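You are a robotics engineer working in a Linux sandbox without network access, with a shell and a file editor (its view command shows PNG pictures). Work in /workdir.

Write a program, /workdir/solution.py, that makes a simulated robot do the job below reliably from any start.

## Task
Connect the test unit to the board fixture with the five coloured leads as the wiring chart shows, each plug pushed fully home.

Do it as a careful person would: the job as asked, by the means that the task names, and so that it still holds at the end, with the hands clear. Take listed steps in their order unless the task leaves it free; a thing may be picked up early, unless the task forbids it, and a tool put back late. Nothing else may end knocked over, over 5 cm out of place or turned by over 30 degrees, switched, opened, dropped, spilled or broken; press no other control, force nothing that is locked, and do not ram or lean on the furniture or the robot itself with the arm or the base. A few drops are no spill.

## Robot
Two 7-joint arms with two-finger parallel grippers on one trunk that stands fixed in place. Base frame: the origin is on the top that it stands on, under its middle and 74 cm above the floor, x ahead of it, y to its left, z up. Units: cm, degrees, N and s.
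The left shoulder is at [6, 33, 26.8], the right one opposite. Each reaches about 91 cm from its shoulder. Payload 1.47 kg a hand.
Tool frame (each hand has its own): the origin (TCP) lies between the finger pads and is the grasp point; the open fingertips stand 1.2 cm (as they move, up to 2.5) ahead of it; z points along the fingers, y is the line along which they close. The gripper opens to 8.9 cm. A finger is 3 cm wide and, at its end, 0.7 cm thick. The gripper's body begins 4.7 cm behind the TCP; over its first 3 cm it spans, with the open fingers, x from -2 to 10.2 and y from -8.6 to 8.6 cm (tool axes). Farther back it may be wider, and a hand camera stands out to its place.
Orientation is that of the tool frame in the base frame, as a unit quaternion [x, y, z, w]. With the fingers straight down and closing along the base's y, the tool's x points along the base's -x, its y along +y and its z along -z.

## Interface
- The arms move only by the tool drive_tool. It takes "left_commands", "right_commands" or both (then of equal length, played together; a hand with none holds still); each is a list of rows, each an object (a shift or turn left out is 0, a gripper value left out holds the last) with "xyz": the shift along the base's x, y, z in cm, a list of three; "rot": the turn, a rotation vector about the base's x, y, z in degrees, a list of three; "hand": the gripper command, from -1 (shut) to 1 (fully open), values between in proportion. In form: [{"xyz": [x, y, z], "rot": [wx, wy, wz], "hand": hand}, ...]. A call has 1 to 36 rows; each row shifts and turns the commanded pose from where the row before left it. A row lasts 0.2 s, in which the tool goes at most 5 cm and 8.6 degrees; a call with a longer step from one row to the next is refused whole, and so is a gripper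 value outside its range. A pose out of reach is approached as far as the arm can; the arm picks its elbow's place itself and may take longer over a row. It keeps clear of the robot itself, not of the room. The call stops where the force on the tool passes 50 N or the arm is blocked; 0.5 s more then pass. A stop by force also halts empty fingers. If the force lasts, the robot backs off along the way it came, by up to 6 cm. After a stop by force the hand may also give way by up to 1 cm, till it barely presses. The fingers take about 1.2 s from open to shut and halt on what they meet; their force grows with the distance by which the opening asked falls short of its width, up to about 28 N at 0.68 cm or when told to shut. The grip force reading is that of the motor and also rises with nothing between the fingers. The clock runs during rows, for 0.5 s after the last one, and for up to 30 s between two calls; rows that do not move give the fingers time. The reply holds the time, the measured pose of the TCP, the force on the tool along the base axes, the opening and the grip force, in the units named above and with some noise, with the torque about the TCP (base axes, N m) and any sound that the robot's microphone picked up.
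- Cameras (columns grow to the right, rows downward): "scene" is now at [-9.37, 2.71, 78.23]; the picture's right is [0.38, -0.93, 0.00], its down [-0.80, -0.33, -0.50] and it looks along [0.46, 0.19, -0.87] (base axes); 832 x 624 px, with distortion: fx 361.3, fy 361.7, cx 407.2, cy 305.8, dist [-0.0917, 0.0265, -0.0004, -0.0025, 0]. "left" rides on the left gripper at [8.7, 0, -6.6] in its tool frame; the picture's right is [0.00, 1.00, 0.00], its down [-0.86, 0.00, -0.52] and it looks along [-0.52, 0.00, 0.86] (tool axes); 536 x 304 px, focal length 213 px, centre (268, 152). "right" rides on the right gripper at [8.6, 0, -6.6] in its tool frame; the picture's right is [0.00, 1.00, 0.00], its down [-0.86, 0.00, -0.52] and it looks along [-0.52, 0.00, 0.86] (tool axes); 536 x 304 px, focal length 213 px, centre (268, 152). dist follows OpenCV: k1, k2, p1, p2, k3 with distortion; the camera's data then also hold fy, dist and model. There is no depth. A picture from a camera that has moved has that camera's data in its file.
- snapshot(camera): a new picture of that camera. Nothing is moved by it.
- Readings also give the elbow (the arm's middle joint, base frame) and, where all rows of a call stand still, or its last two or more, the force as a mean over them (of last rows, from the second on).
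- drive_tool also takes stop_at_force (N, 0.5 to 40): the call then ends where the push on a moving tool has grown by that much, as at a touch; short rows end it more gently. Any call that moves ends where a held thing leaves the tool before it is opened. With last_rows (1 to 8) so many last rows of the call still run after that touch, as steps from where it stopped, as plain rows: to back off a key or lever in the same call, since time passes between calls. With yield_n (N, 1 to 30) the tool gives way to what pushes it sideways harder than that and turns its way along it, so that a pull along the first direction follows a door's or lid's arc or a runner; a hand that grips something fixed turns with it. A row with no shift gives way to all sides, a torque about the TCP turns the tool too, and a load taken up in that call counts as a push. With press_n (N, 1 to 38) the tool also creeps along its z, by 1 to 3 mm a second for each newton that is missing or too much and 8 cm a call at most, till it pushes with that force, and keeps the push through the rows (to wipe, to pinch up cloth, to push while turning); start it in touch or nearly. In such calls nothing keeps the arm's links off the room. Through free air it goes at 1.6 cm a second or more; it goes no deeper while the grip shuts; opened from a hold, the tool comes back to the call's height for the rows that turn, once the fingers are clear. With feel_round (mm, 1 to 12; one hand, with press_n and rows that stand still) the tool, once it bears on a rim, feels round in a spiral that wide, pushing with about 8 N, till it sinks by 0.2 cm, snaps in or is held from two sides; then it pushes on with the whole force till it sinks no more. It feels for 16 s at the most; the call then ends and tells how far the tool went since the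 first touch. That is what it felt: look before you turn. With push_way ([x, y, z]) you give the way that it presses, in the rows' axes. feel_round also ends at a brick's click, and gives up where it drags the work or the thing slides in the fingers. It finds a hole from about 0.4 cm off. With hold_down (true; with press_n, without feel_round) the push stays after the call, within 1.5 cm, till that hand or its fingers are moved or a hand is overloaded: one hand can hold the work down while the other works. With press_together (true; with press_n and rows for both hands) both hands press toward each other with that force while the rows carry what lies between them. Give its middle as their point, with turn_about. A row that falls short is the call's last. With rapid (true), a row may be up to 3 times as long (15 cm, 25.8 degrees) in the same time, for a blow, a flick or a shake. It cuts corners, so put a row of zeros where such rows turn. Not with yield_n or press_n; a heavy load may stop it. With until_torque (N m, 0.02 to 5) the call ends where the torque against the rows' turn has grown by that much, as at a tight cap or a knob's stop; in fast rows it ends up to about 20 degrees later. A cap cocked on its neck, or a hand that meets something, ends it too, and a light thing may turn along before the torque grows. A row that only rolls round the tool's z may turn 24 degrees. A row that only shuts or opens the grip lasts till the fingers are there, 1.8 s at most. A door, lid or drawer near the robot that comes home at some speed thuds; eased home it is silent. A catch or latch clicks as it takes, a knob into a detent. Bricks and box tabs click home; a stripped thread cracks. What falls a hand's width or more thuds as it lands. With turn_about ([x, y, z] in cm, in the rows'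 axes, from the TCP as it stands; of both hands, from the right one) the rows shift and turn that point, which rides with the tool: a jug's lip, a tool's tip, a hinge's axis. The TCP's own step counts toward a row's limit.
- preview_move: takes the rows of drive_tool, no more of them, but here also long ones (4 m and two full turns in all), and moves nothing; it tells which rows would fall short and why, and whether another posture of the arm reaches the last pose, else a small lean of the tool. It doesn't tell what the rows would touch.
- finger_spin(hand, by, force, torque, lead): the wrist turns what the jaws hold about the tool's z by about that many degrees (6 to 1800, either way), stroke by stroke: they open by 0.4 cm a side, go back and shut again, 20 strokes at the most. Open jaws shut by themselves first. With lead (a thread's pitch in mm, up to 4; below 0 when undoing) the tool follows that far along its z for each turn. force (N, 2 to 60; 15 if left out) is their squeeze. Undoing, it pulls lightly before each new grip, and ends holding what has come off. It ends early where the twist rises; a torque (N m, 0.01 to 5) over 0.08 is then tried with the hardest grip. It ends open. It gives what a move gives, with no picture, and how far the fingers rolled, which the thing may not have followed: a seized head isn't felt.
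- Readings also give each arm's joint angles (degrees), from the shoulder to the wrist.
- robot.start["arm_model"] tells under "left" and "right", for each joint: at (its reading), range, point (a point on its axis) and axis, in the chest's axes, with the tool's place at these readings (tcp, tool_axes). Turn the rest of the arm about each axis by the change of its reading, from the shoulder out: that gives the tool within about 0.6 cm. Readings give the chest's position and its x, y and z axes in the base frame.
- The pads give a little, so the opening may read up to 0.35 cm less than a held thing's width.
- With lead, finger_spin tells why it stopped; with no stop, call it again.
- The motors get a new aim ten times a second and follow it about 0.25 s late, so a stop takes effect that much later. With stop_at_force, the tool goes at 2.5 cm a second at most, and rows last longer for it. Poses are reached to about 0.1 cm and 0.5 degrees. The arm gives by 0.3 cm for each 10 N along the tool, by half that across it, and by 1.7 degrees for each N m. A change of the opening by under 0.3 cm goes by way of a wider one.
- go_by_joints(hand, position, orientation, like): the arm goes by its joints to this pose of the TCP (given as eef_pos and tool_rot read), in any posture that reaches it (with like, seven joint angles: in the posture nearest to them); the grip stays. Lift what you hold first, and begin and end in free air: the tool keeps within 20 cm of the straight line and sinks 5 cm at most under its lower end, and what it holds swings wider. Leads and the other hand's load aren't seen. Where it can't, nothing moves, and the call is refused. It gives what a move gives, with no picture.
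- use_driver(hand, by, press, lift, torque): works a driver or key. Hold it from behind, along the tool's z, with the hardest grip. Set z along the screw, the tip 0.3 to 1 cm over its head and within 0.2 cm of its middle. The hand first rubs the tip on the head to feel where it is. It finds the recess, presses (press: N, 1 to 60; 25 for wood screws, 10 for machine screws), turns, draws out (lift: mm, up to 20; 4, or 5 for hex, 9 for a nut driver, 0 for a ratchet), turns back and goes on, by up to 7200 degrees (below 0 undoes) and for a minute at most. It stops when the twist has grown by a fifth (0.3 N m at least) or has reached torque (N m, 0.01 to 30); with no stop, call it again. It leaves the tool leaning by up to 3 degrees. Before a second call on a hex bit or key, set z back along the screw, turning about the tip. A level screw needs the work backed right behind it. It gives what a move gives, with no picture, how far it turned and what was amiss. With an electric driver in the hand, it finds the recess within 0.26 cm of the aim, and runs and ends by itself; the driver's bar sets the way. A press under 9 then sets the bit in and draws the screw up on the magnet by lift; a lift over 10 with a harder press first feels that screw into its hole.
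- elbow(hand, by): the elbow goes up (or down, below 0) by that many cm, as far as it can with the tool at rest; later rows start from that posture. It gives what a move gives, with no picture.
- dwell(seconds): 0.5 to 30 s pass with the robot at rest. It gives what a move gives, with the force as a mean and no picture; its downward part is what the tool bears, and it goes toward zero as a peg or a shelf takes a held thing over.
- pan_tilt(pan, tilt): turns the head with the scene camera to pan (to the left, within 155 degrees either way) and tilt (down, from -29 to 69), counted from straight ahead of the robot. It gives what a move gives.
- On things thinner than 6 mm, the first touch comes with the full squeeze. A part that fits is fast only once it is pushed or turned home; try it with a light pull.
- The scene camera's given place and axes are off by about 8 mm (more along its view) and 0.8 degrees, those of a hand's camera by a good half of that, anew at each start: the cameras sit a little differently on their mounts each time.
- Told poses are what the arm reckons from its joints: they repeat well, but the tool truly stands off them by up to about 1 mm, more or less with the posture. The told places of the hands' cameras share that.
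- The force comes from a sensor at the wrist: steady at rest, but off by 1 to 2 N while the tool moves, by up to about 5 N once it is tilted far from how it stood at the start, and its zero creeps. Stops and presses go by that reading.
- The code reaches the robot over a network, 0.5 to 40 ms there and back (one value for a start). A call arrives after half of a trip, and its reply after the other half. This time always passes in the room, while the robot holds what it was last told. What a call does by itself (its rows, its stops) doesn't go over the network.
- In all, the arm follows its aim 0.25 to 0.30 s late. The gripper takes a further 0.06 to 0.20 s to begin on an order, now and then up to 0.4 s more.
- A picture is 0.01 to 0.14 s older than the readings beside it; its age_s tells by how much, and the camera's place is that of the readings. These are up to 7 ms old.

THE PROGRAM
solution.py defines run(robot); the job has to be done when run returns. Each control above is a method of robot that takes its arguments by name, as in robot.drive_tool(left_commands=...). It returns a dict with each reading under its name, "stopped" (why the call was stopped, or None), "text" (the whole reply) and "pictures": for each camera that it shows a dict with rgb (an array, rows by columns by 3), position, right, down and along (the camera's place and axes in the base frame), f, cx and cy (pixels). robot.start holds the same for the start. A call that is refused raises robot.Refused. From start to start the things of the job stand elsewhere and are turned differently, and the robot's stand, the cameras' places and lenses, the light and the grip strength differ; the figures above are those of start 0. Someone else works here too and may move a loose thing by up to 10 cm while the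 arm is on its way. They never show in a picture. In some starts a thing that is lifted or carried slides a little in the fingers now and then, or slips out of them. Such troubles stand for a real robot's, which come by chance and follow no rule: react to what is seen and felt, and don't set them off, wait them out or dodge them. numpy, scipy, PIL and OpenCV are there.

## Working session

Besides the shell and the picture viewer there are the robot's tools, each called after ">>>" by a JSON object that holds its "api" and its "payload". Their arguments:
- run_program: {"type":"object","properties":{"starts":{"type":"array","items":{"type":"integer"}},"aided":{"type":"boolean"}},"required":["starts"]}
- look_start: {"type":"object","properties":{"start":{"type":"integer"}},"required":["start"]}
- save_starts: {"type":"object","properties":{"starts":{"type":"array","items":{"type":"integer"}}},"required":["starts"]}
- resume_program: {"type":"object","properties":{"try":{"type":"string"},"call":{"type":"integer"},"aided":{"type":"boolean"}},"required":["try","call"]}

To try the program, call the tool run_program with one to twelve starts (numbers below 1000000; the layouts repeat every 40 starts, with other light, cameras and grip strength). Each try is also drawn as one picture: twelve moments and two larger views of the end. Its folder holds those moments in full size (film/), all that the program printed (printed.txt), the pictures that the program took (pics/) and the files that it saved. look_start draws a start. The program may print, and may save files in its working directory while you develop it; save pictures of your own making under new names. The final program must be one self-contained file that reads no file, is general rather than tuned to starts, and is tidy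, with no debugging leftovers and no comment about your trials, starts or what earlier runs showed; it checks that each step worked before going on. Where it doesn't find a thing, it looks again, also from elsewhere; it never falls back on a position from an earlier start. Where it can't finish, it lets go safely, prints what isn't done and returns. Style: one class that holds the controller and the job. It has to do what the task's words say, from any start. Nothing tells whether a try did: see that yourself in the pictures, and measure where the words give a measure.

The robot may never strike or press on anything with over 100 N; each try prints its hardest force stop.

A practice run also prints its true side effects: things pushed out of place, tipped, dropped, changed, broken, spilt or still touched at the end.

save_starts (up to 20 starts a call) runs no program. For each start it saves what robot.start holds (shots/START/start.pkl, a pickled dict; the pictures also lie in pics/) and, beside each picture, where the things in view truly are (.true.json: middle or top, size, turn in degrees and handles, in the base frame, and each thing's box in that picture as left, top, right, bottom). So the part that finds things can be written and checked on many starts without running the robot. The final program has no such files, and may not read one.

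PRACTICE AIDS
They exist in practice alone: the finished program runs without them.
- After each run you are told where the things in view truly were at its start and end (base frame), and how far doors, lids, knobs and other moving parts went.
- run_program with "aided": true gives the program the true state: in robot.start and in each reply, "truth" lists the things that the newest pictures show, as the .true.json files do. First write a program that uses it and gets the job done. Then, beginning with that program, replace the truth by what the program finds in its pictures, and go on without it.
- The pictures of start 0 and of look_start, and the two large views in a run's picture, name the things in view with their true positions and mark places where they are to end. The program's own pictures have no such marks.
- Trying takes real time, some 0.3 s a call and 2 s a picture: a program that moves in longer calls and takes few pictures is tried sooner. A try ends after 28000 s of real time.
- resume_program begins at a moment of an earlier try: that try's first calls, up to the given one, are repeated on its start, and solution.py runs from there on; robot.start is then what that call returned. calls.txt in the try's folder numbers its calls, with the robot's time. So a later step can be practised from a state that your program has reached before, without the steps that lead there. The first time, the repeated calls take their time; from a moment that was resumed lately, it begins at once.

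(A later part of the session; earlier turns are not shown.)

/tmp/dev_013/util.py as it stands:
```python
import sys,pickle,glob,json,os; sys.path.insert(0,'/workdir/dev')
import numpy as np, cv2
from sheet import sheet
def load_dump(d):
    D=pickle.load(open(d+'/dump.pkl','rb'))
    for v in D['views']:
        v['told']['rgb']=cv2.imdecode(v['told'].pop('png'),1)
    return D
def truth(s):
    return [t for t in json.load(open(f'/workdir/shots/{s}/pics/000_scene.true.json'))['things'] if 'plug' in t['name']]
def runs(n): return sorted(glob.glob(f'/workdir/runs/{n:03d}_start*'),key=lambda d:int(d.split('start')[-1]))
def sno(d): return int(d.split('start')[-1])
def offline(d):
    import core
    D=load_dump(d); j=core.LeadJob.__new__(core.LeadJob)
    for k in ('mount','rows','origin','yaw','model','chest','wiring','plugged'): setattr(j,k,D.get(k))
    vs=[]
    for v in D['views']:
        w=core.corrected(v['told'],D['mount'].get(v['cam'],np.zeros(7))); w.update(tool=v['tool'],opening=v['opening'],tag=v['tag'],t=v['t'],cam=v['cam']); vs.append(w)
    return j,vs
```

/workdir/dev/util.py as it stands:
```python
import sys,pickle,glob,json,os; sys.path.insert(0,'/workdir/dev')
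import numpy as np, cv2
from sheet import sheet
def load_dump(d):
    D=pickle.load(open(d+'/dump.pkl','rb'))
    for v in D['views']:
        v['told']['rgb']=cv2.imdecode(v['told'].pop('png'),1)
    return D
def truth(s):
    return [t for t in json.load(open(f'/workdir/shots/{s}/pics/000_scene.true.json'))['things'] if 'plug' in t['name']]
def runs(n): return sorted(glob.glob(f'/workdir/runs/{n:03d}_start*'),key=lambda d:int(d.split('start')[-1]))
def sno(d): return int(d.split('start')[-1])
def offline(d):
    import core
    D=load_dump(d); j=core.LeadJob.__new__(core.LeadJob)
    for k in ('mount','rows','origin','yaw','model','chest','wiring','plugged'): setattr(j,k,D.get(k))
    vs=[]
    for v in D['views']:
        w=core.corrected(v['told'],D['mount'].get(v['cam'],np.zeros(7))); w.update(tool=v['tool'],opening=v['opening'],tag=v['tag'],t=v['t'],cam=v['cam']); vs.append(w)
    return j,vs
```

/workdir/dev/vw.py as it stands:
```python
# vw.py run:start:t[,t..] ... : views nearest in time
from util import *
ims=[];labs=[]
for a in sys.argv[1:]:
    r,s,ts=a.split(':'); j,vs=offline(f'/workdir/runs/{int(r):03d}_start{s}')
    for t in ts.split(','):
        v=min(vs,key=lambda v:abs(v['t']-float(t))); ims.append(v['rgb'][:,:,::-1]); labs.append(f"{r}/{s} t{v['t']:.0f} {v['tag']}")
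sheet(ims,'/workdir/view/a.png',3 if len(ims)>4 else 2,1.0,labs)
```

View /workdir/runs/020_start96/film.png

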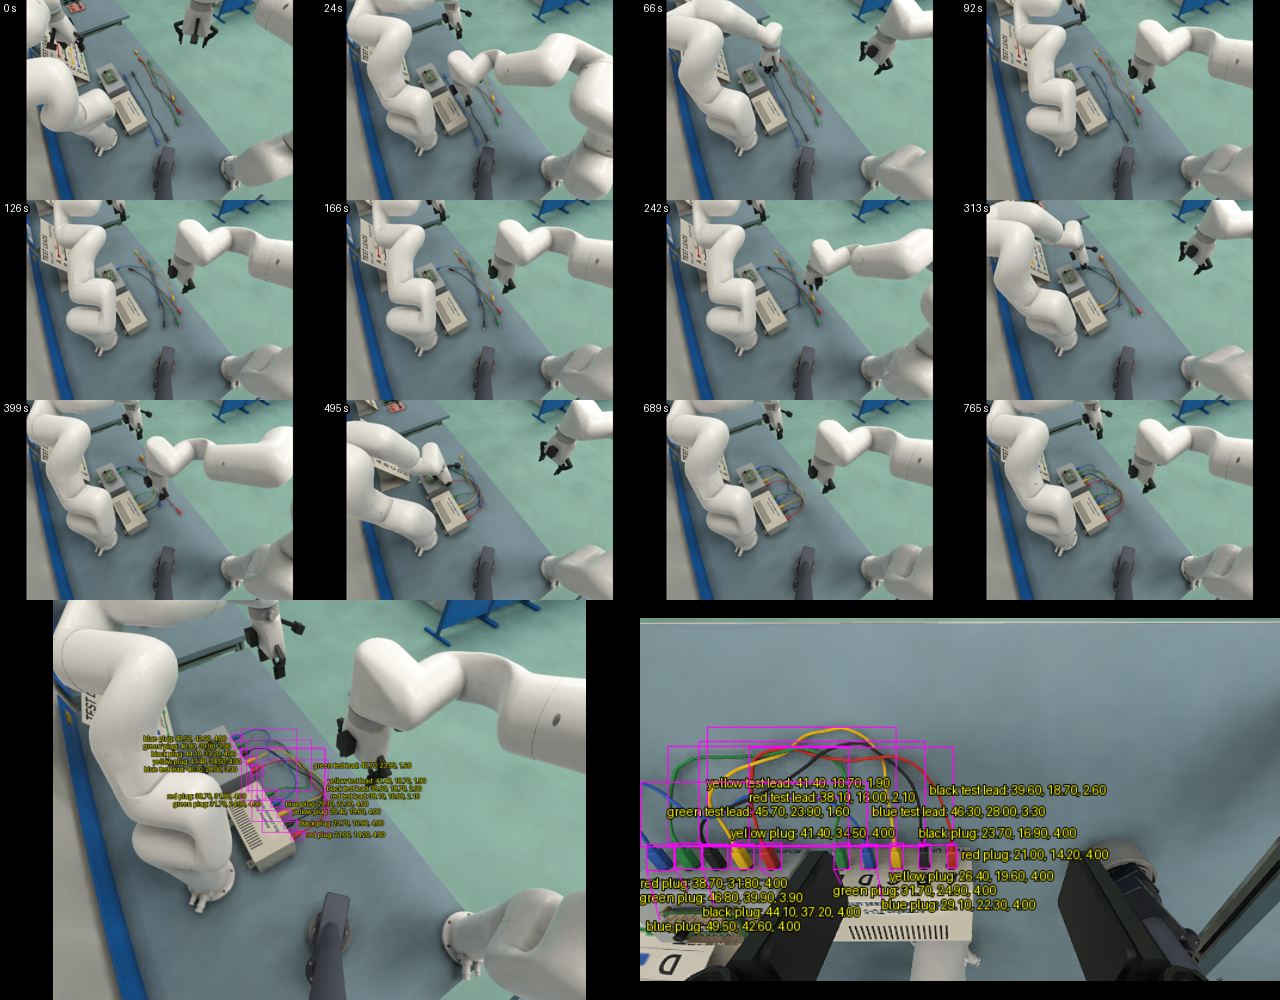

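```bash
cd /workdir/dev; awk '/^HANDLE green 0 .* 26[0-9]\./,/^STOCK/' ../runs/020_start95/log.txt | cut -c1-230; awk '/^HANDLE black 1 .* 13[0-9]\./,/^STOCK/' ../runs/020_start96/log.txt | cut -c1-230;  awk '/^HANDLE blue 0 .* 16[0-9]\./,/^STOCK/' ../runs/020_start95/log.txt | cut -c1-230; python3 vw.py 20:95:264,271,290,300 20:96:139,150
```

```text
HANDLE black 1 [17.8  9.7] left (0, 0, 0) 135.2
  [138.0] l ->[17.35 10.01 12.02] h-59 e[0.03 0.01 0.02] F[0.57, 0.11, -0.17] o2.16 q[  -4    9    3  124    0   46 -106]   
closeup black [17.9   9.67  0.65] 31 0.87 0.0
  [140.0] l ->[17.41  9.95  4.49] h-59 e[-0.    0.04  0.01] F[0.2, 0.0, 0.5] o2.16 q[  -4   19    2  127   -2   35 -105]   
  [142.8] l ->[17.47  9.94  2.97] h-59 e[0.04 0.09 0.29] F[0.2, 0.2, 0.9] o2.16 q[  -5   20    3  127   -2   32 -105] NOT-ARRIVED stopped in row 11 (left hand): the force on the tool changed by as much as was asked; the  
  [145.3] l ->[17.48  9.96  2.98] h-59 e[ 0.02 -0.01  0.01] F[-0.22, 0.68, 1.13] o1.28 q[  -5   20    3  127   -2   32 -105]   
  [146.9] l ->[17.38  9.96  3.98] h-59 e[ 0.31  1.39 -4.82] F[0.2, 0.0, 0.1] o1.33 q[  -5   19    3  127   -2   34 -105] NOT-ARRIVED stopped in row 2 (left hand): the force on the tool changed by as much as was asked; the c 
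  [147.8] l ->[17.49  9.98  4.5 ] h-59 e[0.08 0.08 0.02] F[-0.1, -0.2, 0.1] o1.33 q[  -5   18    3  127   -2   35 -105]   
  [150.6] l ->[17.35  9.96  2.96] h-59 e[-0.03 -0.01  0.28] F[-0.1, 0.3, 0.9] o1.33 q[  -5   20    3  127   -2   32 -104] NOT-ARRIVED stopped in row 11 (left hand): the force on the tool changed by as much as was asked; the  
  [152.0] l ->[17.35  9.95  2.98] h-59 e[-0.01  0.01  0.02] F[-0.35, 0.6, 1.07] o2.19 q[  -5   20    3  127   -2   32 -104]   
  [153.3] l ->[17.33  9.98 17.05] h-59 e[ 0.03 -0.02  0.05] F[0.0, -0.1, 0.5] o2.19 q[  -5    5    4  121    0   54 -106]   
  [155.7] l ->[21.02 18.53 23.96] h0 e[ 0.04 -0.01 -0.04] F[0.0, 0.0, 0.1] o8.84 q[  1  18   1  92   0  70 -43]   
  [157.7] r ->[-20.95  18.43  23.97] h0 e[-0.02  0.08 -0.03] F[0.0, 0.3, -0.1] o8.87 q[ 53  -7  -1 123   0  64  98]   
STOCK 1 [('blue', -14, 13, 0.69, True), ('black', -27, 8, 0.87, True), ('black', 18, 10, 0.81, True), ('yellow', -16, 21, 0.9, True), ('red', 23, 20, 0.9, True), ('green', 17, 24, 0.86, True), ('red', -25, 19, 0.88, True), ('green
HANDLE blue 0 [-18.9   4.6] right (0, 0, -13) 162.5
  [166.2] r ->[-18.84   7.31  12.08] h80 e[-0.06 -0.03  0.08] F[0.39, 0.47, -0.22] o2.24 q[ 63  -9   3 149  20  35  16]   
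closeup blue [-18.88   4.73   0.65] 169 0.81 0.0
  [167.8] r ->[-19.05   8.44  17.02] h80 e[0.04 0.   0.02] F[0.3, 0.0, 0.2] o2.24 q[ 64 -17   0 146  16  44  19]   
  [171.0] r ->[-21.02  18.49  23.93] h-0 e[-0.02 -0.   -0.07] F[0.1, -0.3, 0.2] o8.88 q[ 40 -28  13 141   7  66  94]   
  [172.6] l ->[20.99 18.45 24.1 ] h0 e[-0.05  0.03  0.1 ] F[-0.3, -0.1, 0.2] o8.88 q[ 21   5 -12 108   1  66 -36]   
  [174.6] r ->[-12.58   3.03  15.02] h0 e[-0.03 -0.07  0.02] F[0.23, 0.52, -0.14] o8.88 q[ 44   5  28 125  -3  51 119]   
seated red 0 -0.39 0.0
seated yellow 0 -0.56 0.03
seated green 0 -0.44 0.0
seated blue 0 -0.43 0.0
seated black 0 -1.13 0.25
  [177.0] r ->[-12.5    7.93  16.94] h0 e[ 0.    0.1  -0.06] F[0.0, -0.3, 0.2] o8.88 q[ 40   0  26 127   0  53 110]   
  [178.6] r ->[-21.    18.53  24.06] h-0 e[ 0.02 -0.02  0.06] F[0.3, -0.4, 0.1] o8.88 q[ 40 -27  13 140   6  67  94]   
  [180.8] l ->[12.5   3.04 14.98] h0 e[ 0.02 -0.04 -0.02] F[-0.21, -0.1, -0.06] o8.88 q[ 18 -23 -11 153  -5  50 -34]   
seated red 1 -0.48 0.0
seated yellow 1 -0.47 0.0
seated green 1 -0.46 0.0
seated blue 1 -0.4 0.0
seated black 1 -0.58 0.2
  [182.4] l ->[12.46  8.03 16.96] h0 e[-0.02 -0.05 -0.04] F[0.0, -0.4, 0.3] o8.88 q[ 21 -16  -9 143  -3  53 -31]   
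  [184.0] l ->[21.11 18.45 24.  ] h0 e[0.04 0.11 0.  ] F[-0.1, -0.1, 0.2] o8.88 q[ 20   5 -10 109   1  66 -36]   
  [187.9] r ->[-16.04   9.91  17.99] h-0 e[-0.09  0.03 -0.01] F[0.21, 0.4, -0.02] o8.88 q[ 41 -10  24 135   5  54 107]   
  [190.0] r ->[-21.01  18.5   24.01] h0 e[-0.01 -0.    0.01] F[0.0, -0.3, 0.1] o8.88 q[ 40 -27  13 140   6  67  93]   
  [191.6] l ->[15.91 10.   18.04] h0 e[-0.06 -0.06  0.04] F[-0.48, -0.4, -0.25] o8.88 q[ 19 -10 -10 136  -2  54 -34]   
  [194.2] l ->[21.03 18.53 23.98] h-0 e[ 0.04 -0.   -0.02] F[0.1, -0.2, 0.2] o8.88 q[ 19   5  -9 109   1  66 -36]   
  [196.1] r ->[-27.97  12.04  21.96] h40 e[ 0.05 -0.01 -0.04] F[-0.02, -0.51, 0.29] o8.88 q[ 54 -38  14 150   9  67  66]   
  [198.8] r ->[-21.01  18.55  24.07] h0 e[ 0.03 -0.04  0.07] F[0.3, -0.1, 0.3] o8.88 q[ 40 -28  13 140   7  67  93]   
  [200.7] l ->[34.03  7.92 21.99] h-20 e[-0.03  0.08 -0.01] F[0.03, 0.4, -0.05] o8.88 q[  6   9 -16 107   3  64 -76]   
  [203.2] l ->[20.96 18.56 24.  ] h-0 e[ 0.01 -0.07  0.  ] F[0.1, -0.2, 0.1] o8.88 q[ 18   6  -8 108   0  66 -35]   
STOCK 0 [('black', 16, 8, 0.82, True), ('green', -1, 7, 0.91, True), ('blue', -19, 5, 0.87, False), ('black', -32, 5, 0.86, True), ('blue', 28, 7, 0.89, True), ('red', -29, 14, 0.91, True), ('yellow', -23, 21, 0.89, True), ('yello
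```

View /workdir/view/a.png

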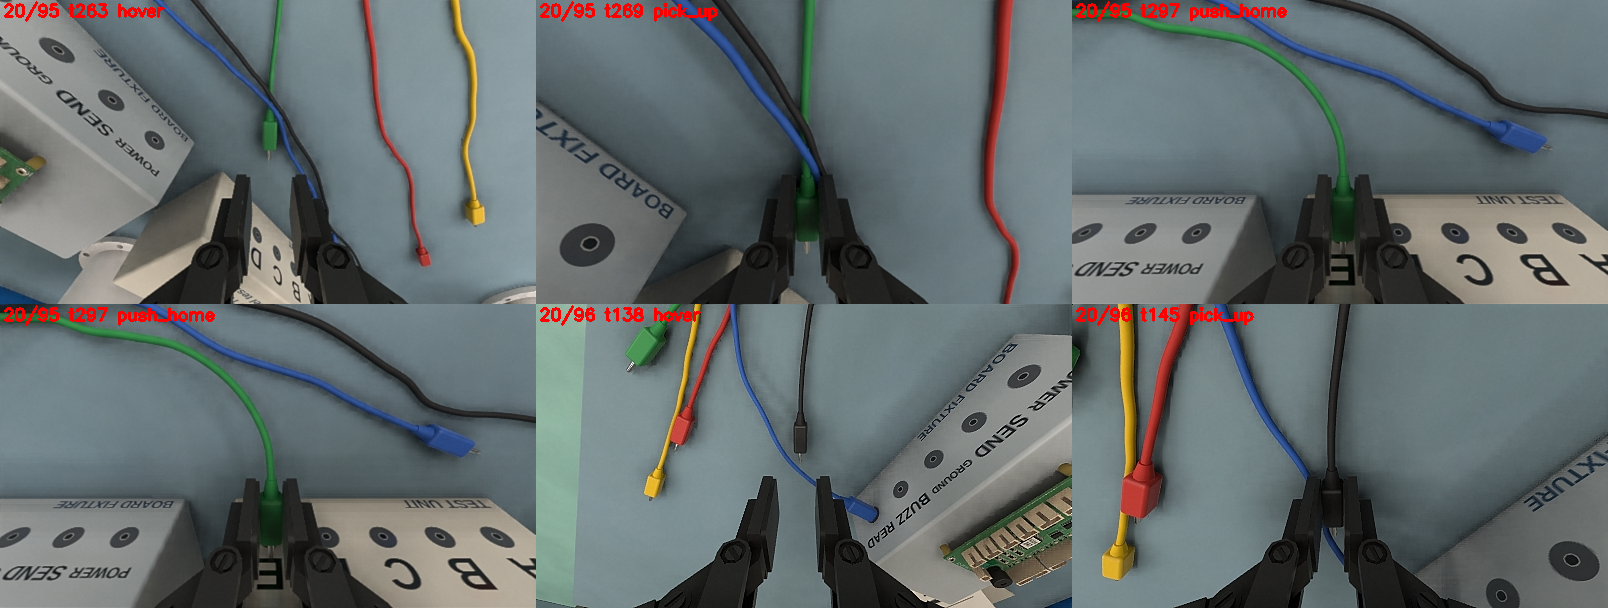

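>>> {"api": "run_program", "payload": {"starts": [129,131,134,135,121,126,136,148,149,137,138,130]}}

```text
start 129: the program ran to its end; ended at 905 s after 543 calls; force stops 0; side effects: none; picture: runs/021_start129/film.png
truly, at the start (base frame, cm): yellow test lead middle [45.4, 23.0, 0.3]; yellow plug middle [28.2, 6.0, 0.7], turned 90.0 degrees; yellow plug middle [62.6, 40.1, 0.7], turned 24.0 degrees; red test lead middle [33.2, 3.8, 0.3]; red plug middle [15.0, -12.0, 0.7], turned -37.0 degrees; red plug middle [51.6, 19.6, 0.7], turned 41.0 degrees; green test lead middle [42.7, 9.3, 0.3]; green plug middle [29.3, -10.9, 0.7], turned 37.0 degrees; green plug middle [56.2, 29.4, 0.7], turned 137.0 degrees; black test lead middle [33.0, 17.7, 0.4]; black plug middle [19.5, -2.3, 0.7], turned 59.0 degrees; black plug middle [45.7, 38.3, 0.7], turned 67.0 degrees; blue test lead middle [33.9, 21.6, 0.3]; blue plug middle [16.4, 4.8, 0.7], turned -10.0 degrees; blue plug middle [51.4, 38.3, 0.7], turned 25.0 degrees; wiring chart middle [36.5, 62.0, 13.3], turned 33.0 degrees
truly, at the end (base frame, cm): yellow test lead middle [35.7, 12.2, 1.8]; yellow plug middle [19.3, 12.5, 4.0], turned 81.0 degrees; yellow plug middle [34.3, 27.5, 4.0], turned 118.0 degrees; red test lead middle [30.8, 7.9, 2.1]; red plug middle [13.9, 7.1, 4.0], turned 42.0 degrees; red plug middle [31.6, 24.8, 4.0], turned 37.0 degrees; green test lead middle [40.7, 17.1, 1.8]; green plug middle [24.7, 17.9, 4.0], turned 89.0 degrees; green plug middle [39.7, 32.8, 4.0], turned -94.0 degrees; black test lead middle [35.6, 10.7, 1.3]; black plug middle [16.6, 9.8, 4.0], turned 129.0 degrees; black plug middle [47.3, 28.9, 0.7], turned 78.0 degrees; blue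 test lead middle [39.9, 18.4, 1.6]; blue plug middle [22.0, 15.2, 4.0], turned -141.0 degrees; blue plug middle [42.4, 35.5, 3.9], turned -4.0 degrees; wiring chart middle [36.5, 62.0, 13.3], turned 33.0 degrees

start 131: the program ran to its end; ended at 468 s after 245 calls; force stops 0; side effects: none; picture: runs/021_start131/film.png
truly, at the start (base frame, cm): yellow test lead middle [48.3, 7.8, 0.3]; yellow plug middle [31.5, -9.6, 0.7], turned 89.0 degrees; yellow plug middle [65.1, 25.2, 0.7], turned 29.0 degrees; red test lead middle [38.9, 6.8, 0.3]; red plug middle [19.9, -7.4, 0.7], turned 22.0 degrees; red plug middle [56.4, 23.4, 0.7], turned 18.0 degrees; green test lead middle [40.7, 15.4, 0.3]; green plug middle [25.6, -3.5, 0.7], turned -44.0 degrees; green plug middle [56.4, 33.8, 0.7], turned 48.0 degrees; black test lead middle [29.7, 4.5, 0.3]; black plug middle [16.7, -15.8, 0.7], turned 59.0 degrees; black plug middle [42.9, 24.8, 0.7], turned 58.0 degrees; blue test lead middle [33.9, 22.7, 0.3]; blue plug middle [19.1, 3.6, 0.7], turned 25.0 degrees; blue plug middle [48.7, 41.9, 0.7], turned 55.0 degrees; wiring chart middle [32.0, 62.8, 13.3], turned 18.0 degrees
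truly, at the end (base frame, cm): yellow test lead middle [34.9, 11.2, 2.0]; yellow plug middle [19.3, 12.5, 4.0], turned -132.0 degrees; yellow plug middle [34.3, 27.5, 4.0], turned 79.0 degrees; red test lead middle [30.8, 8.2, 1.9]; red plug middle [13.9, 7.1, 4.0], turned -126.0 degrees; red plug middle [31.7, 24.8, 4.0], turned 100.0 degrees; green test lead middle [40.8, 17.2, 1.9]; green plug middle [24.7, 17.9, 4.0], turned -126.0 degrees; green plug middle [39.7, 32.8, 4.0], turned 145.0 degrees; black test lead middle [34.1, 12.1, 2.0]; black plug middle [16.6, 9.8, 4.0], turned -70.0 degrees; black plug middle [37.0, 30.2, 4.0], turned 33.0 degrees; blue test lead middle [39.7, 17.8, 1.8]; blue plug middle [22.0, 15.2, 4.0], turned -147.0 degrees; blue plug middle [42.4, 35.5, 4.0], turned -157.0 degrees

start 134: the program ran to its end; ended at 504 s after 269 calls; force stops 0; side effects: none; picture: runs/021_start134/film.png
truly, at the start (base frame, cm): yellow test lead middle [49.9, 11.7, 0.3]; yellow plug middle [31.8, -4.2, 0.7], turned 84.0 degrees; yellow plug middle [68.1, 27.7, 0.7], turned 25.0 degrees; red test lead middle [36.2, 4.3, 0.3]; red plug middle [18.5, -12.2, 0.7], turned 38.0 degrees; red plug middle [54.1, 20.7, 0.7], turned 3.0 degrees; green test lead middle [44.2, 21.3, 0.3]; green plug middle [27.2, 4.1, 0.7], turned 28.0 degrees; green plug middle [59.7, 39.7, 0.7], turned 50.0 degrees; black test lead middle [29.9, 9.8, 0.3]; black plug middle [12.5, -7.0, 0.7], turned -37.0 degrees; black plug middle [47.0, 27.0, 0.7], turned -162.0 degrees; blue test lead middle [35.7, 19.7, 0.3]; blue plug middle [19.1, 2.1, 0.7], turned 19.0 degrees; blue plug middle [52.3, 37.3, 0.7], turned 46.0 degrees; wiring chart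 middle [31.5, 65.4, 13.3], turned 24.0 degrees
truly, at the end (base frame, cm): yellow test lead middle [34.1, 10.7, 2.1]; yellow plug middle [19.3, 12.5, 4.0], turned -152.0 degrees; yellow plug middle [34.3, 27.5, 4.0], turned 60.0 degrees; red test lead middle [31.5, 8.6, 2.3]; red plug middle [13.9, 7.1, 4.0], turned -5.0 degrees; red plug middle [31.6, 24.8, 4.0], turned -125.0 degrees; green test lead middle [41.1, 17.5, 1.9]; green plug middle [24.7, 17.9, 4.0], turned -144.0 degrees; green plug middle [39.7, 32.9, 4.0], turned 90.0 degrees; black test lead middle [34.4, 12.5, 1.9]; black plug middle [16.6, 9.8, 4.0], turned -129.0 degrees; black plug middle [37.0, 30.2, 4.0], turned 24.0 degrees; blue test lead middle [39.5, 17.7, 1.8]; blue plug middle [22.0, 15.2, 4.0], turned -144.0 degrees; blue plug middle [42.4, 35.6, 4.0], turned -126.0 degrees

start 135: the program ran to its end; ended at 544 s after 282 calls; force stops 0; side effects: none; picture: runs/021_start135/film.png
truly, at the start (base frame, cm): yellow test lead middle [44.1, 6.2, 0.3]; yellow plug middle [25.5, -9.3, 0.7], turned 83.0 degrees; yellow plug middle [62.6, 21.7, 0.7], turned 23.0 degrees; red test lead middle [35.3, 6.7, 0.3]; red plug middle [16.3, -8.3, 0.7], turned 33.0 degrees; red plug middle [54.3, 21.7, 0.7], turned -2.0 degrees; green test lead middle [42.0, 24.3, 0.3]; green plug middle [21.9, 11.0, 0.7], turned -109.0 degrees; green plug middle [61.7, 38.3, 0.7], turned 23.0 degrees; black test lead middle [26.8, 11.6, 0.3]; black plug middle [8.4, -4.0, 0.7], turned -7.0 degrees; black plug middle [44.2, 28.4, 0.7], turned 50.0 degrees; blue test lead middle [34.4, 21.5, 0.5]; blue plug middle [16.8, 4.9, 0.9], turned -42.0 degrees; blue plug middle [52.4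, 37.3, 0.7], turned 104.0 degrees; wiring chart middle [40.6, 72.0, 13.3], turned 21.0 degrees
truly, at the end (base frame, cm): yellow test lead middle [34.9, 11.2, 1.9]; yellow plug middle [19.3, 12.5, 4.0], turned -116.0 degrees; yellow plug middle [34.4, 27.4, 4.0], turned 86.0 degrees; red test lead middle [30.8, 7.9, 1.8]; red plug middle [13.9, 7.1, 4.0], turned 30.0 degrees; red plug middle [31.7, 24.7, 4.0], turned 40.0 degrees; green test lead middle [41.7, 18.8, 1.8]; green plug middle [24.7, 17.9, 4.0], turned -127.0 degrees; green plug middle [39.7, 32.9, 4.0], turned 95.0 degrees; black test lead middle [34.4, 12.6, 1.9]; black plug middle [16.6, 9.8, 4.0], turned -124.0 degrees; black plug middle [37.0, 30.2, 4.0], turned 36.0 degrees; blue test lead middle [39.6, 17.5, 2.2]; blue plug middle [22.0, 15.2, 4.0], turned 45.0 degrees; blue plug middle [42.4, 35.5, 4.0], turned 45.0 degrees

start 121: the program ran to its end; ended at 504 s after 259 calls; force stops 0; side effects: none; picture: runs/021_start121/film.png
truly, at the start (base frame, cm): yellow test lead middle [47.6, 9.2, 0.3]; yellow plug middle [29.4, -5.0, 0.7], turned 71.0 degrees; yellow plug middle [65.0, 24.9, 0.7], turned 61.0 degrees; red test lead middle [40.6, 6.3, 0.4]; red plug middle [20.6, -7.2, 0.7], turned -10.0 degrees; red plug middle [60.6, 19.7, 0.7], turned 77.0 degrees; green test lead middle [42.8, 34.4, 0.3]; green plug middle [25.6, 17.5, 0.7], turned 14.0 degrees; green plug middle [60.6, 50.7, 0.7], turned -16.0 degrees; black test lead middle [35.7, 21.8, 0.3]; black plug middle [15.0, 9.2, 0.7], turned -9.0 degrees; black plug middle [55.7, 35.2, 0.7], turned 55.0 degrees; blue test lead middle [42.9, 29.3, 0.5]; blue plug middle [27.4, 11.5, 0.7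], turned -85.0 degrees; blue plug middle [54.4, 50.3, 0.7], turned 50.0 degrees; wiring chart middle [50.4, 79.0, 13.3], turned 32.0 degrees
truly, at the end (base frame, cm): yellow test lead middle [42.1, 18.4, 1.9]; yellow plug middle [26.4, 19.6, 4.0], turned -89.0 degrees; yellow plug middle [41.4, 34.6, 4.0], turned 50.0 degrees; red test lead middle [37.7, 14.9, 1.8]; red plug middle [21.0, 14.2, 4.0], turned -68.0 degrees; red plug middle [38.7, 31.9, 4.0], turned 71.0 degrees; green test lead middle [48.7, 25.9, 1.7]; green plug middle [31.8, 24.9, 4.0], turned -135.0 degrees; green plug middle [46.8, 39.9, 4.0], turned 145.0 degrees; black test lead middle [41.5, 19.6, 1.9]; black plug middle [23.7, 16.9, 4.0], turned -136.0 degrees; black plug middle [44.1, 37.2, 4.0], turned 56.0 degrees; blue test lead middle [46.7, 24.8, 1.8]; blue plug middle [29.1, 22.3, 4.0], turned -142.0 degrees; blue plug middle [49.4, 42.6, 4.0], turned -140.0 degrees

start 126: the program ran to its end; ended at 591 s after 317 calls; force stops 1, the hardest at 50 N; side effects: none; picture: runs/021_start126/film.png
truly, at the start (base frame, cm): yellow test lead middle [47.7, 13.6, 0.3]; yellow plug middle [31.3, -4.3, 0.7], turned 48.0 degrees; yellow plug middle [64.0, 31.4, 0.7], turned 38.0 degrees; red test lead middle [32.4, -2.5, 0.3]; red plug middle [12.7, -16.5, 0.7], turned 36.0 degrees; red plug middle [52.3, 11.4, 0.7], turned 9.0 degrees; green test lead middle [40.8, 30.2, 0.3]; green plug middle [27.2, 10.6, 0.7], turned 67.0 degrees; green plug middle [57.0, 48.0, 0.7], turned -155.0 degrees; black test lead middle [32.3, 10.3, 0.3]; black plug middle [15.3, -6.8, 0.7], turned 26.0 degrees; black plug middle [49.4, 27.5, 0.7], turned 51.0 degrees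; blue test lead middle [35.5, 22.2, 0.3]; blue plug middle [16.8, 6.8, 0.7], turned 37.0 degrees; blue plug middle [54.2, 37.5, 0.7], turned 44.0 degrees
truly, at the end (base frame, cm): yellow test lead middle [34.9, 11.1, 1.9]; yellow plug middle [19.4, 12.4, 4.0], turned -150.0 degrees; yellow plug middle [34.4, 27.5, 4.0], turned -117.0 degrees; red test lead middle [30.8, 7.8, 2.1]; red plug middle [14.0, 7.1, 4.0], turned -112.0 degrees; red plug middle [31.6, 24.8, 4.0], turned 27.0 degrees; green test lead middle [41.4, 18.2, 1.6]; green plug middle [24.7, 17.9, 4.0], turned 16.0 degrees; green plug middle [39.7, 32.9, 4.0], turned -113.0 degrees; black test lead middle [34.0, 12.3, 2.0]; black plug middle [16.7, 9.8, 4.0], turned -149.0 degrees; black plug middle [37.0, 30.2, 4.0], turned 24.0 degrees; blue test lead middle [39.4, 17.8, 1.8]; blue plug middle [22.0, 15.2, 4.0], turned -136.0 degrees; blue plug middle [42.4, 35.5, 4.0], turned -114.0 degrees

start 136: the program ran to its end; ended at 559 s after 296 calls; force stops 0; side effects: none; picture: runs/021_start136/film.png
truly, at the start (base frame, cm): yellow test lead middle [55.4, 18.7, 0.3]; yellow plug middle [37.9, 3.1, 0.7], turned 77.0 degrees; yellow plug middle [71.0, 37.0, 0.7], turned 83.0 degrees; red test lead middle [46.7, 15.6, 0.4]; red plug middle [30.4, -2.1, 0.7], turned 168.0 degrees; red plug middle [64.4, 31.8, 0.7], turned 26.0 degrees; green test lead middle [43.0, 12.3, 0.3]; green plug middle [23.6, -2.2, 0.7], turned 179.0 degrees; green plug middle [63.6, 24.9, 0.7], turned 25.0 degrees; black test lead middle [32.2, 17.1, 0.3]; black plug middle [13.5, 1.7, 0.7], turned 21.0 degrees; black plug middle [50.8, 32.5, 0.7], turned 45.0 degrees; blue test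 lead middle [28.9, 21.4, 0.3]; blue plug middle [10.3, 5.9, 0.7], turned 12.0 degrees; blue plug middle [47.4, 37.0, 0.7], turned 43.0 degrees; wiring chart middle [48.7, 78.1, 13.3], turned 38.0 degrees
truly, at the end (base frame, cm): yellow test lead middle [40.5, 17.4, 2.0]; yellow plug middle [26.4, 19.6, 4.0], turned 96.0 degrees; yellow plug middle [41.4, 34.5, 4.0], turned 88.0 degrees; red test lead middle [38.2, 15.7, 2.3]; red plug middle [21.0, 14.2, 4.0], turned 2.0 degrees; red plug middle [38.7, 31.8, 4.0], turned -140.0 degrees; green test lead middle [45.8, 24.0, 2.1]; green plug middle [31.7, 25.0, 4.0], turned -152.0 degrees; green plug middle [46.7, 39.9, 4.0], turned -120.0 degrees; black test lead middle [41.5, 19.7, 1.7]; black plug middle [23.7, 16.9, 4.0], turned -111.0 degrees; black plug middle [44.1, 37.2, 4.0], turned 20.0 degrees; blue test lead middle [46.3, 24.4, 1.8]; blue plug middle [29.1, 22.3, 4.0], turned -43.0 degrees; blue plug middle [49.5, 42.6, 4.0], turned -126.0 degrees

start 148: the program ran to its end; ended at 478 s after 248 calls; force stops 0; side effects: none; picture: runs/021_start148/film.png
truly, at the start (base frame, cm): yellow test lead middle [49.9, 10.3, 0.3]; yellow plug middle [33.6, -7.6, 0.7], turned 91.0 degrees; yellow plug middle [66.2, 28.2, 0.7], turned 31.0 degrees; red test lead middle [38.2, 4.3, 0.3]; red plug middle [22.9, -14.4, 0.7], turned 46.0 degrees; red plug middle [53.6, 23.0, 0.7], turned 11.0 degrees; green test lead middle [42.0, 11.2, 0.3]; green plug middle [26.8, -7.6, 0.7], turned 38.0 degrees; green plug middle [57.3, 30.0, 0.7], turned 50.0 degrees; black test lead middle [37.0, 14.4, 0.3]; black plug middle [20.9, -3.6, 0.7], turned 29.0 degrees; black plug middle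 [53.0, 32.6, 0.7], turned 54.0 degrees; blue test lead middle [33.7, 21.9, 0.3]; blue plug middle [17.6, 3.9, 0.7], turned 20.0 degrees; blue plug middle [49.8, 40.0, 0.7], turned 51.0 degrees
truly, at the end (base frame, cm): yellow test lead middle [37.7, 14.4, 2.1]; yellow plug middle [22.9, 16.0, 4.0], turned 42.0 degrees; yellow plug middle [37.9, 30.9, 4.0], turned 84.0 degrees; red test lead middle [34.9, 11.9, 2.1]; red plug middle [17.5, 10.7, 4.0], turned 14.0 degrees; red plug middle [35.2, 28.3, 4.0], turned -25.0 degrees; green test lead middle [44.4, 20.7, 1.8]; green plug middle [28.2, 21.4, 4.0], turned -119.0 degrees; green plug middle [43.2, 36.4, 4.0], turned -69.0 degrees; black test lead middle [38.0, 16.1, 1.9]; black plug middle [20.2, 13.3, 4.0], turned -76.0 degrees; black plug middle [40.5, 33.7, 4.0], turned -140.0 degrees; blue test lead middle [43.1, 21.4, 1.7]; blue plug middle [25.5, 18.7, 4.0], turned -138.0 degrees; blue plug middle [45.9, 39.1, 4.0], turned -118.0 degrees

start 149: the program ran to its end; ended at 531 s after 276 calls; force stops 0; side effects: none; picture: runs/021_start149/film.png
truly, at the start (base frame, cm): yellow test lead middle [48.6, 18.6, 0.4]; yellow plug middle [36.5, -2.3, 0.7], turned 110.0 degrees; yellow plug middle [61.3, 39.2, 0.7], turned -57.0 degrees; red test lead middle [29.3, 3.0, 0.3]; red plug middle [13.9, -15.6, 0.7], turned 45.0 degrees; red plug middle [44.9, 21.5, 0.7], turned 10.0 degrees; green test lead middle [41.5, 7.1, 0.3]; green plug middle [26.7, -11.9, 0.7], turned 36.0 degrees; green plug middle [56.3, 26.0, 0.7], turned 60.0 degrees; black test lead middle [26.8, 16.2, 0.4]; black plug middle [10.0, -1.2, 0.7], turned 5.0 degrees; black plug middle [44.2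, 33.0, 0.7], turned 58.0 degrees; blue test lead middle [33.9, 24.0, 0.4]; blue plug middle [18.6, 5.3, 0.7], turned 92.0 degrees; blue plug middle [49.1, 42.7, 0.7], turned -22.0 degrees
truly, at the end (base frame, cm): yellow test lead middle [34.4, 11.0, 2.1]; yellow plug middle [19.3, 12.5, 4.0], turned 69.0 degrees; yellow plug middle [34.3, 27.5, 4.0], turned 48.0 degrees; red test lead middle [31.7, 8.7, 2.1]; red plug middle [14.0, 7.1, 4.0], turned -12.0 degrees; red plug middle [31.6, 24.8, 4.0], turned 30.0 degrees; green test lead middle [40.5, 17.0, 1.9]; green plug middle [24.7, 17.9, 4.0], turned -92.0 degrees; green plug middle [39.7, 32.9, 4.0], turned -74.0 degrees; black test lead middle [34.4, 12.7, 1.7]; black plug middle [16.6, 9.8, 4.0], turned -133.0 degrees; black plug middle [37.0, 30.2, 4.0], turned -134.0 degrees; blue test lead middle [39.6, 17.7, 1.8]; blue plug middle [22.0, 15.2, 4.0], turned -139.0 degrees; blue plug middle [42.4, 35.5, 4.0], turned -132.0 degrees

start 137: the program ran to its end; ended at 462 s after 248 calls; force stops 0; side effects: none; picture: runs/021_start137/film.png
truly, at the start (base frame, cm): yellow test lead middle [47.6, 17.8, 0.3]; yellow plug middle [34.3, -1.6, 0.7], turned 95.0 degrees; yellow plug middle [59.9, 38.1, 0.7], turned 15.0 degrees; red test lead middle [34.2, 7.0, 0.3]; red plug middle [16.0, -8.9, 0.7], turned -73.0 degrees; red plug middle [53.6, 21.3, 0.7], turned 32.0 degrees; green test lead middle [35.8, 15.5, 0.6]; green plug middle [24.5, -4.5, 0.7], turned 77.0 degrees; green plug middle [55.4, 27.7, 0.7], turned 16.0 degrees; black test lead middle [36.0, 21.0, 0.3]; black plug middle [23.0, 1.5, 0.7], turned -112.0 degrees; black plug middle [47.3, 41.8, 0.7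], turned 94.0 degrees; blue test lead middle [35.0, 22.2, 0.4]; blue plug middle [16.9, 6.1, 0.7], turned 22.0 degrees; blue plug middle [53.2, 38.1, 0.7], turned 154.0 degrees; wiring chart middle [43.0, 72.2, 13.3], turned 31.0 degrees
truly, at the end (base frame, cm): yellow test lead middle [35.2, 12.4, 2.1]; yellow plug middle [19.3, 12.5, 4.0], turned 59.0 degrees; yellow plug middle [34.3, 27.5, 4.0], turned 58.0 degrees; red test lead middle [31.4, 8.5, 2.1]; red plug middle [13.9, 7.1, 4.0], turned -1.0 degrees; red plug middle [31.6, 24.8, 4.0], turned 30.0 degrees; green test lead middle [40.1, 16.4, 1.8]; green plug middle [24.7, 17.9, 4.0], turned -90.0 degrees; green plug middle [39.8, 32.8, 4.0], turned 33.0 degrees; black test lead middle [31.7, 13.6, 1.6]; black plug middle [16.6, 9.8, 4.0], turned 21.0 degrees; black plug middle [37.0, 30.2, 4.0], turned -138.0 degrees; blue test lead middle [39.7, 17.8, 1.8]; blue plug middle [22.0, 15.2, 4.0], turned -136.0 degrees; blue plug middle [42.4, 35.5, 4.0], turned -153.0 degrees

start 138: the program ran to its end; ended at 451 s after 243 calls; force stops 0; side effects: none; picture: runs/021_start138/film.png
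truly, at the start (base frame, cm): yellow test lead middle [50.9, 10.3, 0.3]; yellow plug middle [34.2, -7.2, 0.7], turned 89.0 degrees; yellow plug middle [67.6, 27.8, 0.7], turned 30.0 degrees; red test lead middle [44.5, 12.8, 0.3]; red plug middle [29.1, -5.9, 0.7], turned 45.0 degrees; red plug middle [59.9, 31.4, 0.7], turned 10.0 degrees; green test lead middle [43.0, 19.1, 0.3]; green plug middle [26.0, 1.8, 0.7], turned 33.0 degrees; green plug middle [60.0, 36.2, 0.7], turned 44.0 degrees; black test lead middle [32.3, 20.2, 0.3]; black plug middle [12.4, 6.5, 0.7], turned 16.0 degrees; black plug middle [52.2, 34.0, 0.7], turned 40.0 degrees; blue test lead middle [45.7, 26.5, 0.3]; blue plug middle [26.8, 11.5, 0.7], turned 11.0 degrees; blue plug middle [64.6, 41.7, 0.7], turned 41.0 degrees; wiring chart middle [43.3, 77.1, 13.3], turned 30.0 degrees
truly, at the end (base frame, cm): yellow test lead middle [42.2, 18.5, 1.9]; yellow plug middle [26.4, 19.6, 4.0], turned -85.0 degrees; yellow plug middle [41.4, 34.5, 4.0], turned 87.0 degrees; red test lead middle [38.0, 15.1, 1.9]; red plug middle [21.0, 14.2, 4.0], turned -71.0 degrees; red plug middle [38.8, 31.8, 4.0], turned -7.0 degrees; green test lead middle [47.7, 24.0, 1.8]; green plug middle [31.8, 24.9, 4.0], turned -132.0 degrees; green plug middle [46.8, 39.9, 4.0], turned -100.0 degrees; black test lead middle [41.2, 19.4, 1.8]; black plug middle [23.7, 16.9, 4.0], turned -133.0 degrees; black plug middle [44.1, 37.2, 4.0], turned -7.0 degrees; blue test lead middle [46.7, 24.8, 1.8]; blue plug middle [29.1, 22.3, 4.0], turned -140.0 degrees; blue plug middle [49.4, 42.6, 4.0], turned -170.0 degrees

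start 130: the program ran to its end; ended at 497 s after 264 calls; force stops 0; side effects: none; picture: runs/021_start130/film.png
truly, at the start (base frame, cm): yellow test lead middle [36.0, -4.6, 0.3]; yellow plug middle [19.6, -22.4, 0.7], turned 90.0 degrees; yellow plug middle [52.3, 13.3, 0.7], turned 31.0 degrees; red test lead middle [28.4, -3.2, 0.3]; red plug middle [11.7, -20.7, 0.7], turned 41.0 degrees; red plug middle [45.1, 14.3, 0.7], turned 6.0 degrees; green test lead middle [35.3, 11.2, 0.3]; green plug middle [18.3, -6.1, 0.7], turned 33.0 degrees; green plug middle [52.2, 28.5, 0.7], turned 44.0 degrees; black test lead middle [21.4, 3.6, 0.3]; black plug middle [2.2, -11.1, 0.7], turned 19.0 degrees; black plug middle [40.5, 18.4, 0.7], turned 43.0 degrees; blue test lead middle [27.2, 12.2, 0.3]; blue plug middle [9.3, -4.1, 0.7], turned 15.0 degrees; blue plug middle [45.1, 28.5, 0.7], turned 45.0 degrees; wiring chart middle [43.4, 64.0, 13.3], turned 31.0 degrees
truly, at the end (base frame, cm): yellow test lead middle [31.7, 7.9, 1.9]; yellow plug middle [15.8, 9.0, 4.0], turned -96.0 degrees; yellow plug middle [30.8, 23.9, 4.0], turned -1.0 degrees; red test lead middle [27.3, 4.6, 1.9]; red plug middle [10.4, 3.6, 4.0], turned 41.0 degrees; red plug middle [28.1, 21.3, 4.0], turned 45.0 degrees; green test lead middle [37.7, 14.2, 1.9]; green plug middle [21.2, 14.3, 4.0], turned 69.0 degrees; green plug middle [36.1, 29.3, 4.0], turned 66.0 degrees; black test lead middle [30.9, 9.1, 1.8]; black plug middle [13.1, 6.3, 4.0], turned -112.0 degrees; black plug middle [33.5, 26.6, 4.0], turned 74.0 degrees; blue test lead middle [36.0, 14.1, 1.9]; blue plug middle [18.5, 11.7, 4.0], turned -135.0 degrees; blue plug middle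 [38.9, 31.9, 4.0], turned 4.0 degrees
```

```bash
cd /workdir/dev; python3 sl.py 21 | cut -c1-160; grep -h "^chart" ../runs/021_start1{29,31,34}/log.txt; grep -n "NOT-ARRIVED" ../runs/021_start126/log.txt | grep -v "changed by as much" | cut -c1-260; cat ../runs/021_start126/printed.txt | head; grep -n -i "stop" ../runs/021_start126/calls.txt | grep -v stop_at | head
```

```text
== 121 
52 PULL green 0 [-14.2 2.2] left [25.6 3.4] [33.4 9.7]
END 10 504.2
(10 plain)
== 126 
94 H green0 [-7.7 9.7] R  cu0.86/0.64
275 H green0 [-10.7 12.7] R  !passed its limit@285
344 H red1 [9.5 25.3] L  NO[0. 0.02 0.15] rocked True -4.2
430 H red0 [-34.1 17.5] R (0, 14, 0)
444 H red0 [-34. 17.5] L  put down at [-24.2 18.8 3.]
517 PULL green 0 [-10.8 12.5] left [10.3 18.2] [13.5 15.9]
END 10 590.7
(9 plain)
== 129 
55 PULL black 1 [24.1 1.8] left [2.5 8.1] [4.1 13.8]
173 H black1 [22.9 3.6] L (0, 0, 8)
264 PULL black 1 [20.9 4.2] left [15. 7.3] [13.3 14.9]
296 H black1 [18.7 10.3] L  cu0.63/1.1
312 H red1 [15.1 19.1] L  NO[-0.04 0.26 0.24] rocked True -1.0
405 H yellow1 [25.2 13.1] L  NO[0.03 -0.07 0.29] rocked True -2.9
544 H black1 [18.5 10.] L  cu0.69/0.94
558 H black1 [18.5 9.9] L  cu0.69/0.93
570 H black1 [18.5 9.9] L  cu0.68/1.03
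582 H black1 [18.5 9.9] L  cu0.67/1.0
610 H black1 [18.5 10.] L  cu0.69/0.99
622 H black1 [18.5 10.] L  cu0.67/1.03
635 H black1 [18.5 10.] L  cu0.69/0.92 caught 0.95 1.31
670 H black1 [18.4 9.9] L  cu0.69/0.66
673 H black1 [17.9 10.3] L  cu0.68/0.79
680 H black1 [18.5 9.9] L  cu0.68/0.71
711 H black1 [18.4 9.9] L  cu0.68/0.92 caught 0.88 1.31
747 H black1 [18.5 10.] L  cu0.66/1.01 caught 0.99 1.31
783 H black1 [18.4 9.9] L  cu0.64/0.68
786 H black1 [17.9 10.2] L  cu0.7/0.77
792 H black1 [18.5 9.9] L  cu0.63/0.8
823 ROLL black 1 [18.4 9.9] left [0.5 0.8 0.] cu0.72/0.51
843 ROLL black 1 [18.3 9.2] left [0.5 0.8 0.] cu0.81/0.28
864 ROLL black 1 [18.2 9.9] left [0.5 0.8 0.] cu0.74/0.6
886 ROLL black 1 [18.6 9.8] left [0.5 0.9 0.] cu0.7/0.96 Not connected: the black lead to the board fixture
END 9 901.5
(7 plain)
== 130 
250 H red1 [11.8 18.3] L  NO[-0.02 0.18 0.23] rocked True 0.6
376 H red0 [-33.9 19.5] L  put down at [-24.2 18.8 2.9]
END 10 496.8
(9 plain)
== 131 
417 H yellow1 [24.5 24.4] L  NO[0.01 0.08 0.23] rocked True -1.2
END 10 468.0
(9 plain)
== 134 
412 H red0 [-33.1 18.] R (0, 14, 0)
425 H red0 [-33. 17.9] L  put down at [-24.3 18.8 3.]
END 10 503.6
(10 plain)
== 135 
54 PULL green 0 [-11.4 4.4] left [17.2 10.7] [23.8 18.3]
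92 H blue0 [-18.9 4.7] R (0, 0, -13)
151 PULL blue 0 [-19. 4.6] right [-10.2 6.6] [-12.1 15.4]
END 10 544.0
(10 plain)
== 136 
54 H blue1 [14.4 3.8] L (0, 0, 18) NO[-0.08 0.03 0.43] rocked True -2.9
100 PULL blue 0 [-19.6 3.9] right [-10.1 7.3] [-4.7 15.7]
141 H black1 [18. 9.9] L  put down at [10.6 14.1 3.] put down here [14.5 10. 3.]
330 H red1 [22.9 19.6] L (180, -12, 13)
346 H green1 [17.2 23.2] L  NO[-0.1 0.23 0.19] rocked True -0.2
END 10 559.0
(8 plain)
== 137 
210 H red1 [17.8 19.4] L  NO[0.05 0.22 0.2] rocked True 2.5
338 H yellow1 [26.3 13.9] L  NO[-0. 0.03 0.18] rocked True -3.6
END 10 461.7
(8 plain)
== 138 
168 H green1 [22.7 13.2] L  NO[-0. 0.14 0.19] rocked True -4.0
END 10 451.1
(9 plain)
== 148 
51 H blue1 [23.2 3.3] L (0, 0, 18) NO[0.06 0.02 0.43] rocked True -3.6
221 H red1 [13.9 18.1] L  NO[0.1 0.16 0.2] rocked True -1.5
END 10 477.7
(8 plain)
== 149 
185 H blue1 [28.7 1.4] L (0, 0, 13) NO[-0.02 -0.08 0.4] rocked True -2.7
231 H red1 [11.5 17.6] L  NO[0.01 0.12 0.26] rocked True -1.7
439 H red0 [-34.5 17.2] R (0, 14, 0)
452 H red0 [-34.4 17.2] L  put down at [-24.2 18.7 3.]
END 10 531.4
(8 plain)
chart ((0, 2, 4, 3, 1), (0, 1, 3, 4, 2)) [0.31 0.84] [[0.99, 0.98, 0.0, 0.99, 0.98], [0.83, 0.81, 0.82, 0.93, 0.74]]
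chart ((0, 2, 4, 3, 1), (0, 1, 3, 4, 2)) [0.5 0.9] [[0.99, 0.98, 0.93, 0.99, 0.98], [0.83, 0.83, 0.82, 0.93, 0.74]]
chart ((0, 2, 4, 3, 1), (0, 1, 3, 4, 2)) [0.52 0.85] [[0.97, 0.95, 0.93, 0.97, 0.91], [0.89, 0.96, 0.97, 0.99, 0.77]]
chart ((0, 2, 4, 3, 1), (0, 1, 3, 4, 2)) [0.45 0.83] [[0.99, 0.99, 0.99, 0.99, 0.98], [0.87, 0.91, 0.95, 0.96, 0.77]]
119:  [284.7] r ->[-10.07  12.76   3.03] h84 e[0.01 0.   0.04] F[-1.16, 1.25, 1.4] o1.36 q[ 72  18 -12 132   7  31  14] NOT-ARRIVED stopped in row 1 (right hand): the force on the tool passed its limit at 50 N (the reading 
158:  [376.8] l ->[ 4.83  2.06 11.11] h0 e[-0.5   0.51 -0.01] F[0.2, 0.3, -0.1] o2.2 q[ 14 -30   5 166   6  42 -31] NOT-ARRIVED  
```

```bash
cd /workdir/dev; sed -n 112,126p ../runs/021_start126/log.txt | cut -c1-420; python3 vw.py 21:126:279,286 21:129:58,177,268,299,548,645,827
```

```text
STOCK 5 [('green', -11, 13, 0.77, True), ('yellow', -16, 22, 0.89, True), ('red', 10, 25, 0.9, True), ('yellow', 32, 20, 0.89, True), ('red', -37, 17, 0.9, True)]
  [275.3] l ->[35.96 15.96 28.02] h-0 e[-0.06  0.    0.02] F[0.1, 0.0, -0.2] o8.84 q[  1  21  -5  81   2  78 -50]   
HANDLE green 0 [-10.7  12.7] right (0, 0, 0) 275.3
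  [278.7] r ->[-10.18  12.73  11.94] h86 e[-0.1  -0.07 -0.06] F[0.18, 0.48, -0.58] o2.24 q[ 70   6 -11 129   1  45  18]   
closeup green [-10.66  12.67   0.65] 175 0.85 0.0
  [280.8] r ->[-10.    12.68   4.73] h85 e[ 0.01  0.07 -0.04] F[0.3, 0.3, 0.6] o2.24 q[ 73  16 -13 131   6  34  16]   
  [283.4] r ->[-10.08  12.75   2.99] h85 e[ 0.01 -0.03  0.02] F[-0.2, 0.4, 1.4] o2.24 q[ 72  18 -12 132   7  31  14]   
  [284.7] r ->[-10.07  12.76   3.03] h84 e[0.01 0.   0.04] F[-1.16, 1.25, 1.4] o1.36 q[ 72  18 -12 132   7  31  14] NOT-ARRIVED stopped in row 1 (right hand): the force on the tool passed its limit at 50 N (the reading 
  [287.0] r ->[-8.72 12.73  4.22] h85 e[-0.23  0.04 -4.58] F[-3.7, 1.0, 0.1] o1.4 q[ 71  18 -12 129   7  34  14] NOT-ARRIVED stopped in row 3 (right hand): the force on the tool changed by as much as was asked; the  
  [287.9] r ->[-9.91 12.9   4.81] h85 e[ 0.23 -0.02  0.04] F[-0.4, 0.2, -0.6] o1.4 q[ 72  15 -12 132   6  34  15]   
  [290.8] r ->[-10.1   12.79   3.04] h85 e[ 0.02 -0.07  0.07] F[-0.2, 0.1, 0.6] o1.36 q[ 71  18 -12 132   7  31  15] NOT-ARRIVED stopped in row 11 (right hand): the force on the tool changed by as much as was asked; the 
  [292.2] r ->[-10.1   12.79   3.05] h85 e[0.   0.   0.01] F[-0.32, 0.25, 0.64] o2.16 q[ 71  18 -12 132   7  31  15]   
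  [293.6] r ->[-10.18  12.83  16.88] h85 e[-0.04 -0.06 -0.12] F[-0.2, 0.3, -0.2] o2.16 q[ 71   1 -12 126   0  53  20]   
  [296.5] r ->[-20.97  18.46  24.14] h-0 e[-0.01  0.05  0.14] F[-0.7, 0.4, 0.0] o8.84 q[ 61 -27  -6 140  -3  66 102]   
  [298.1] l ->[20.96 18.49 23.98] h0 e[-0.04 -0.02 -0.02] F[0.2, 0.2, -0.1] o8.84 q[ 10   5   0 109   0  66 -34]   
```

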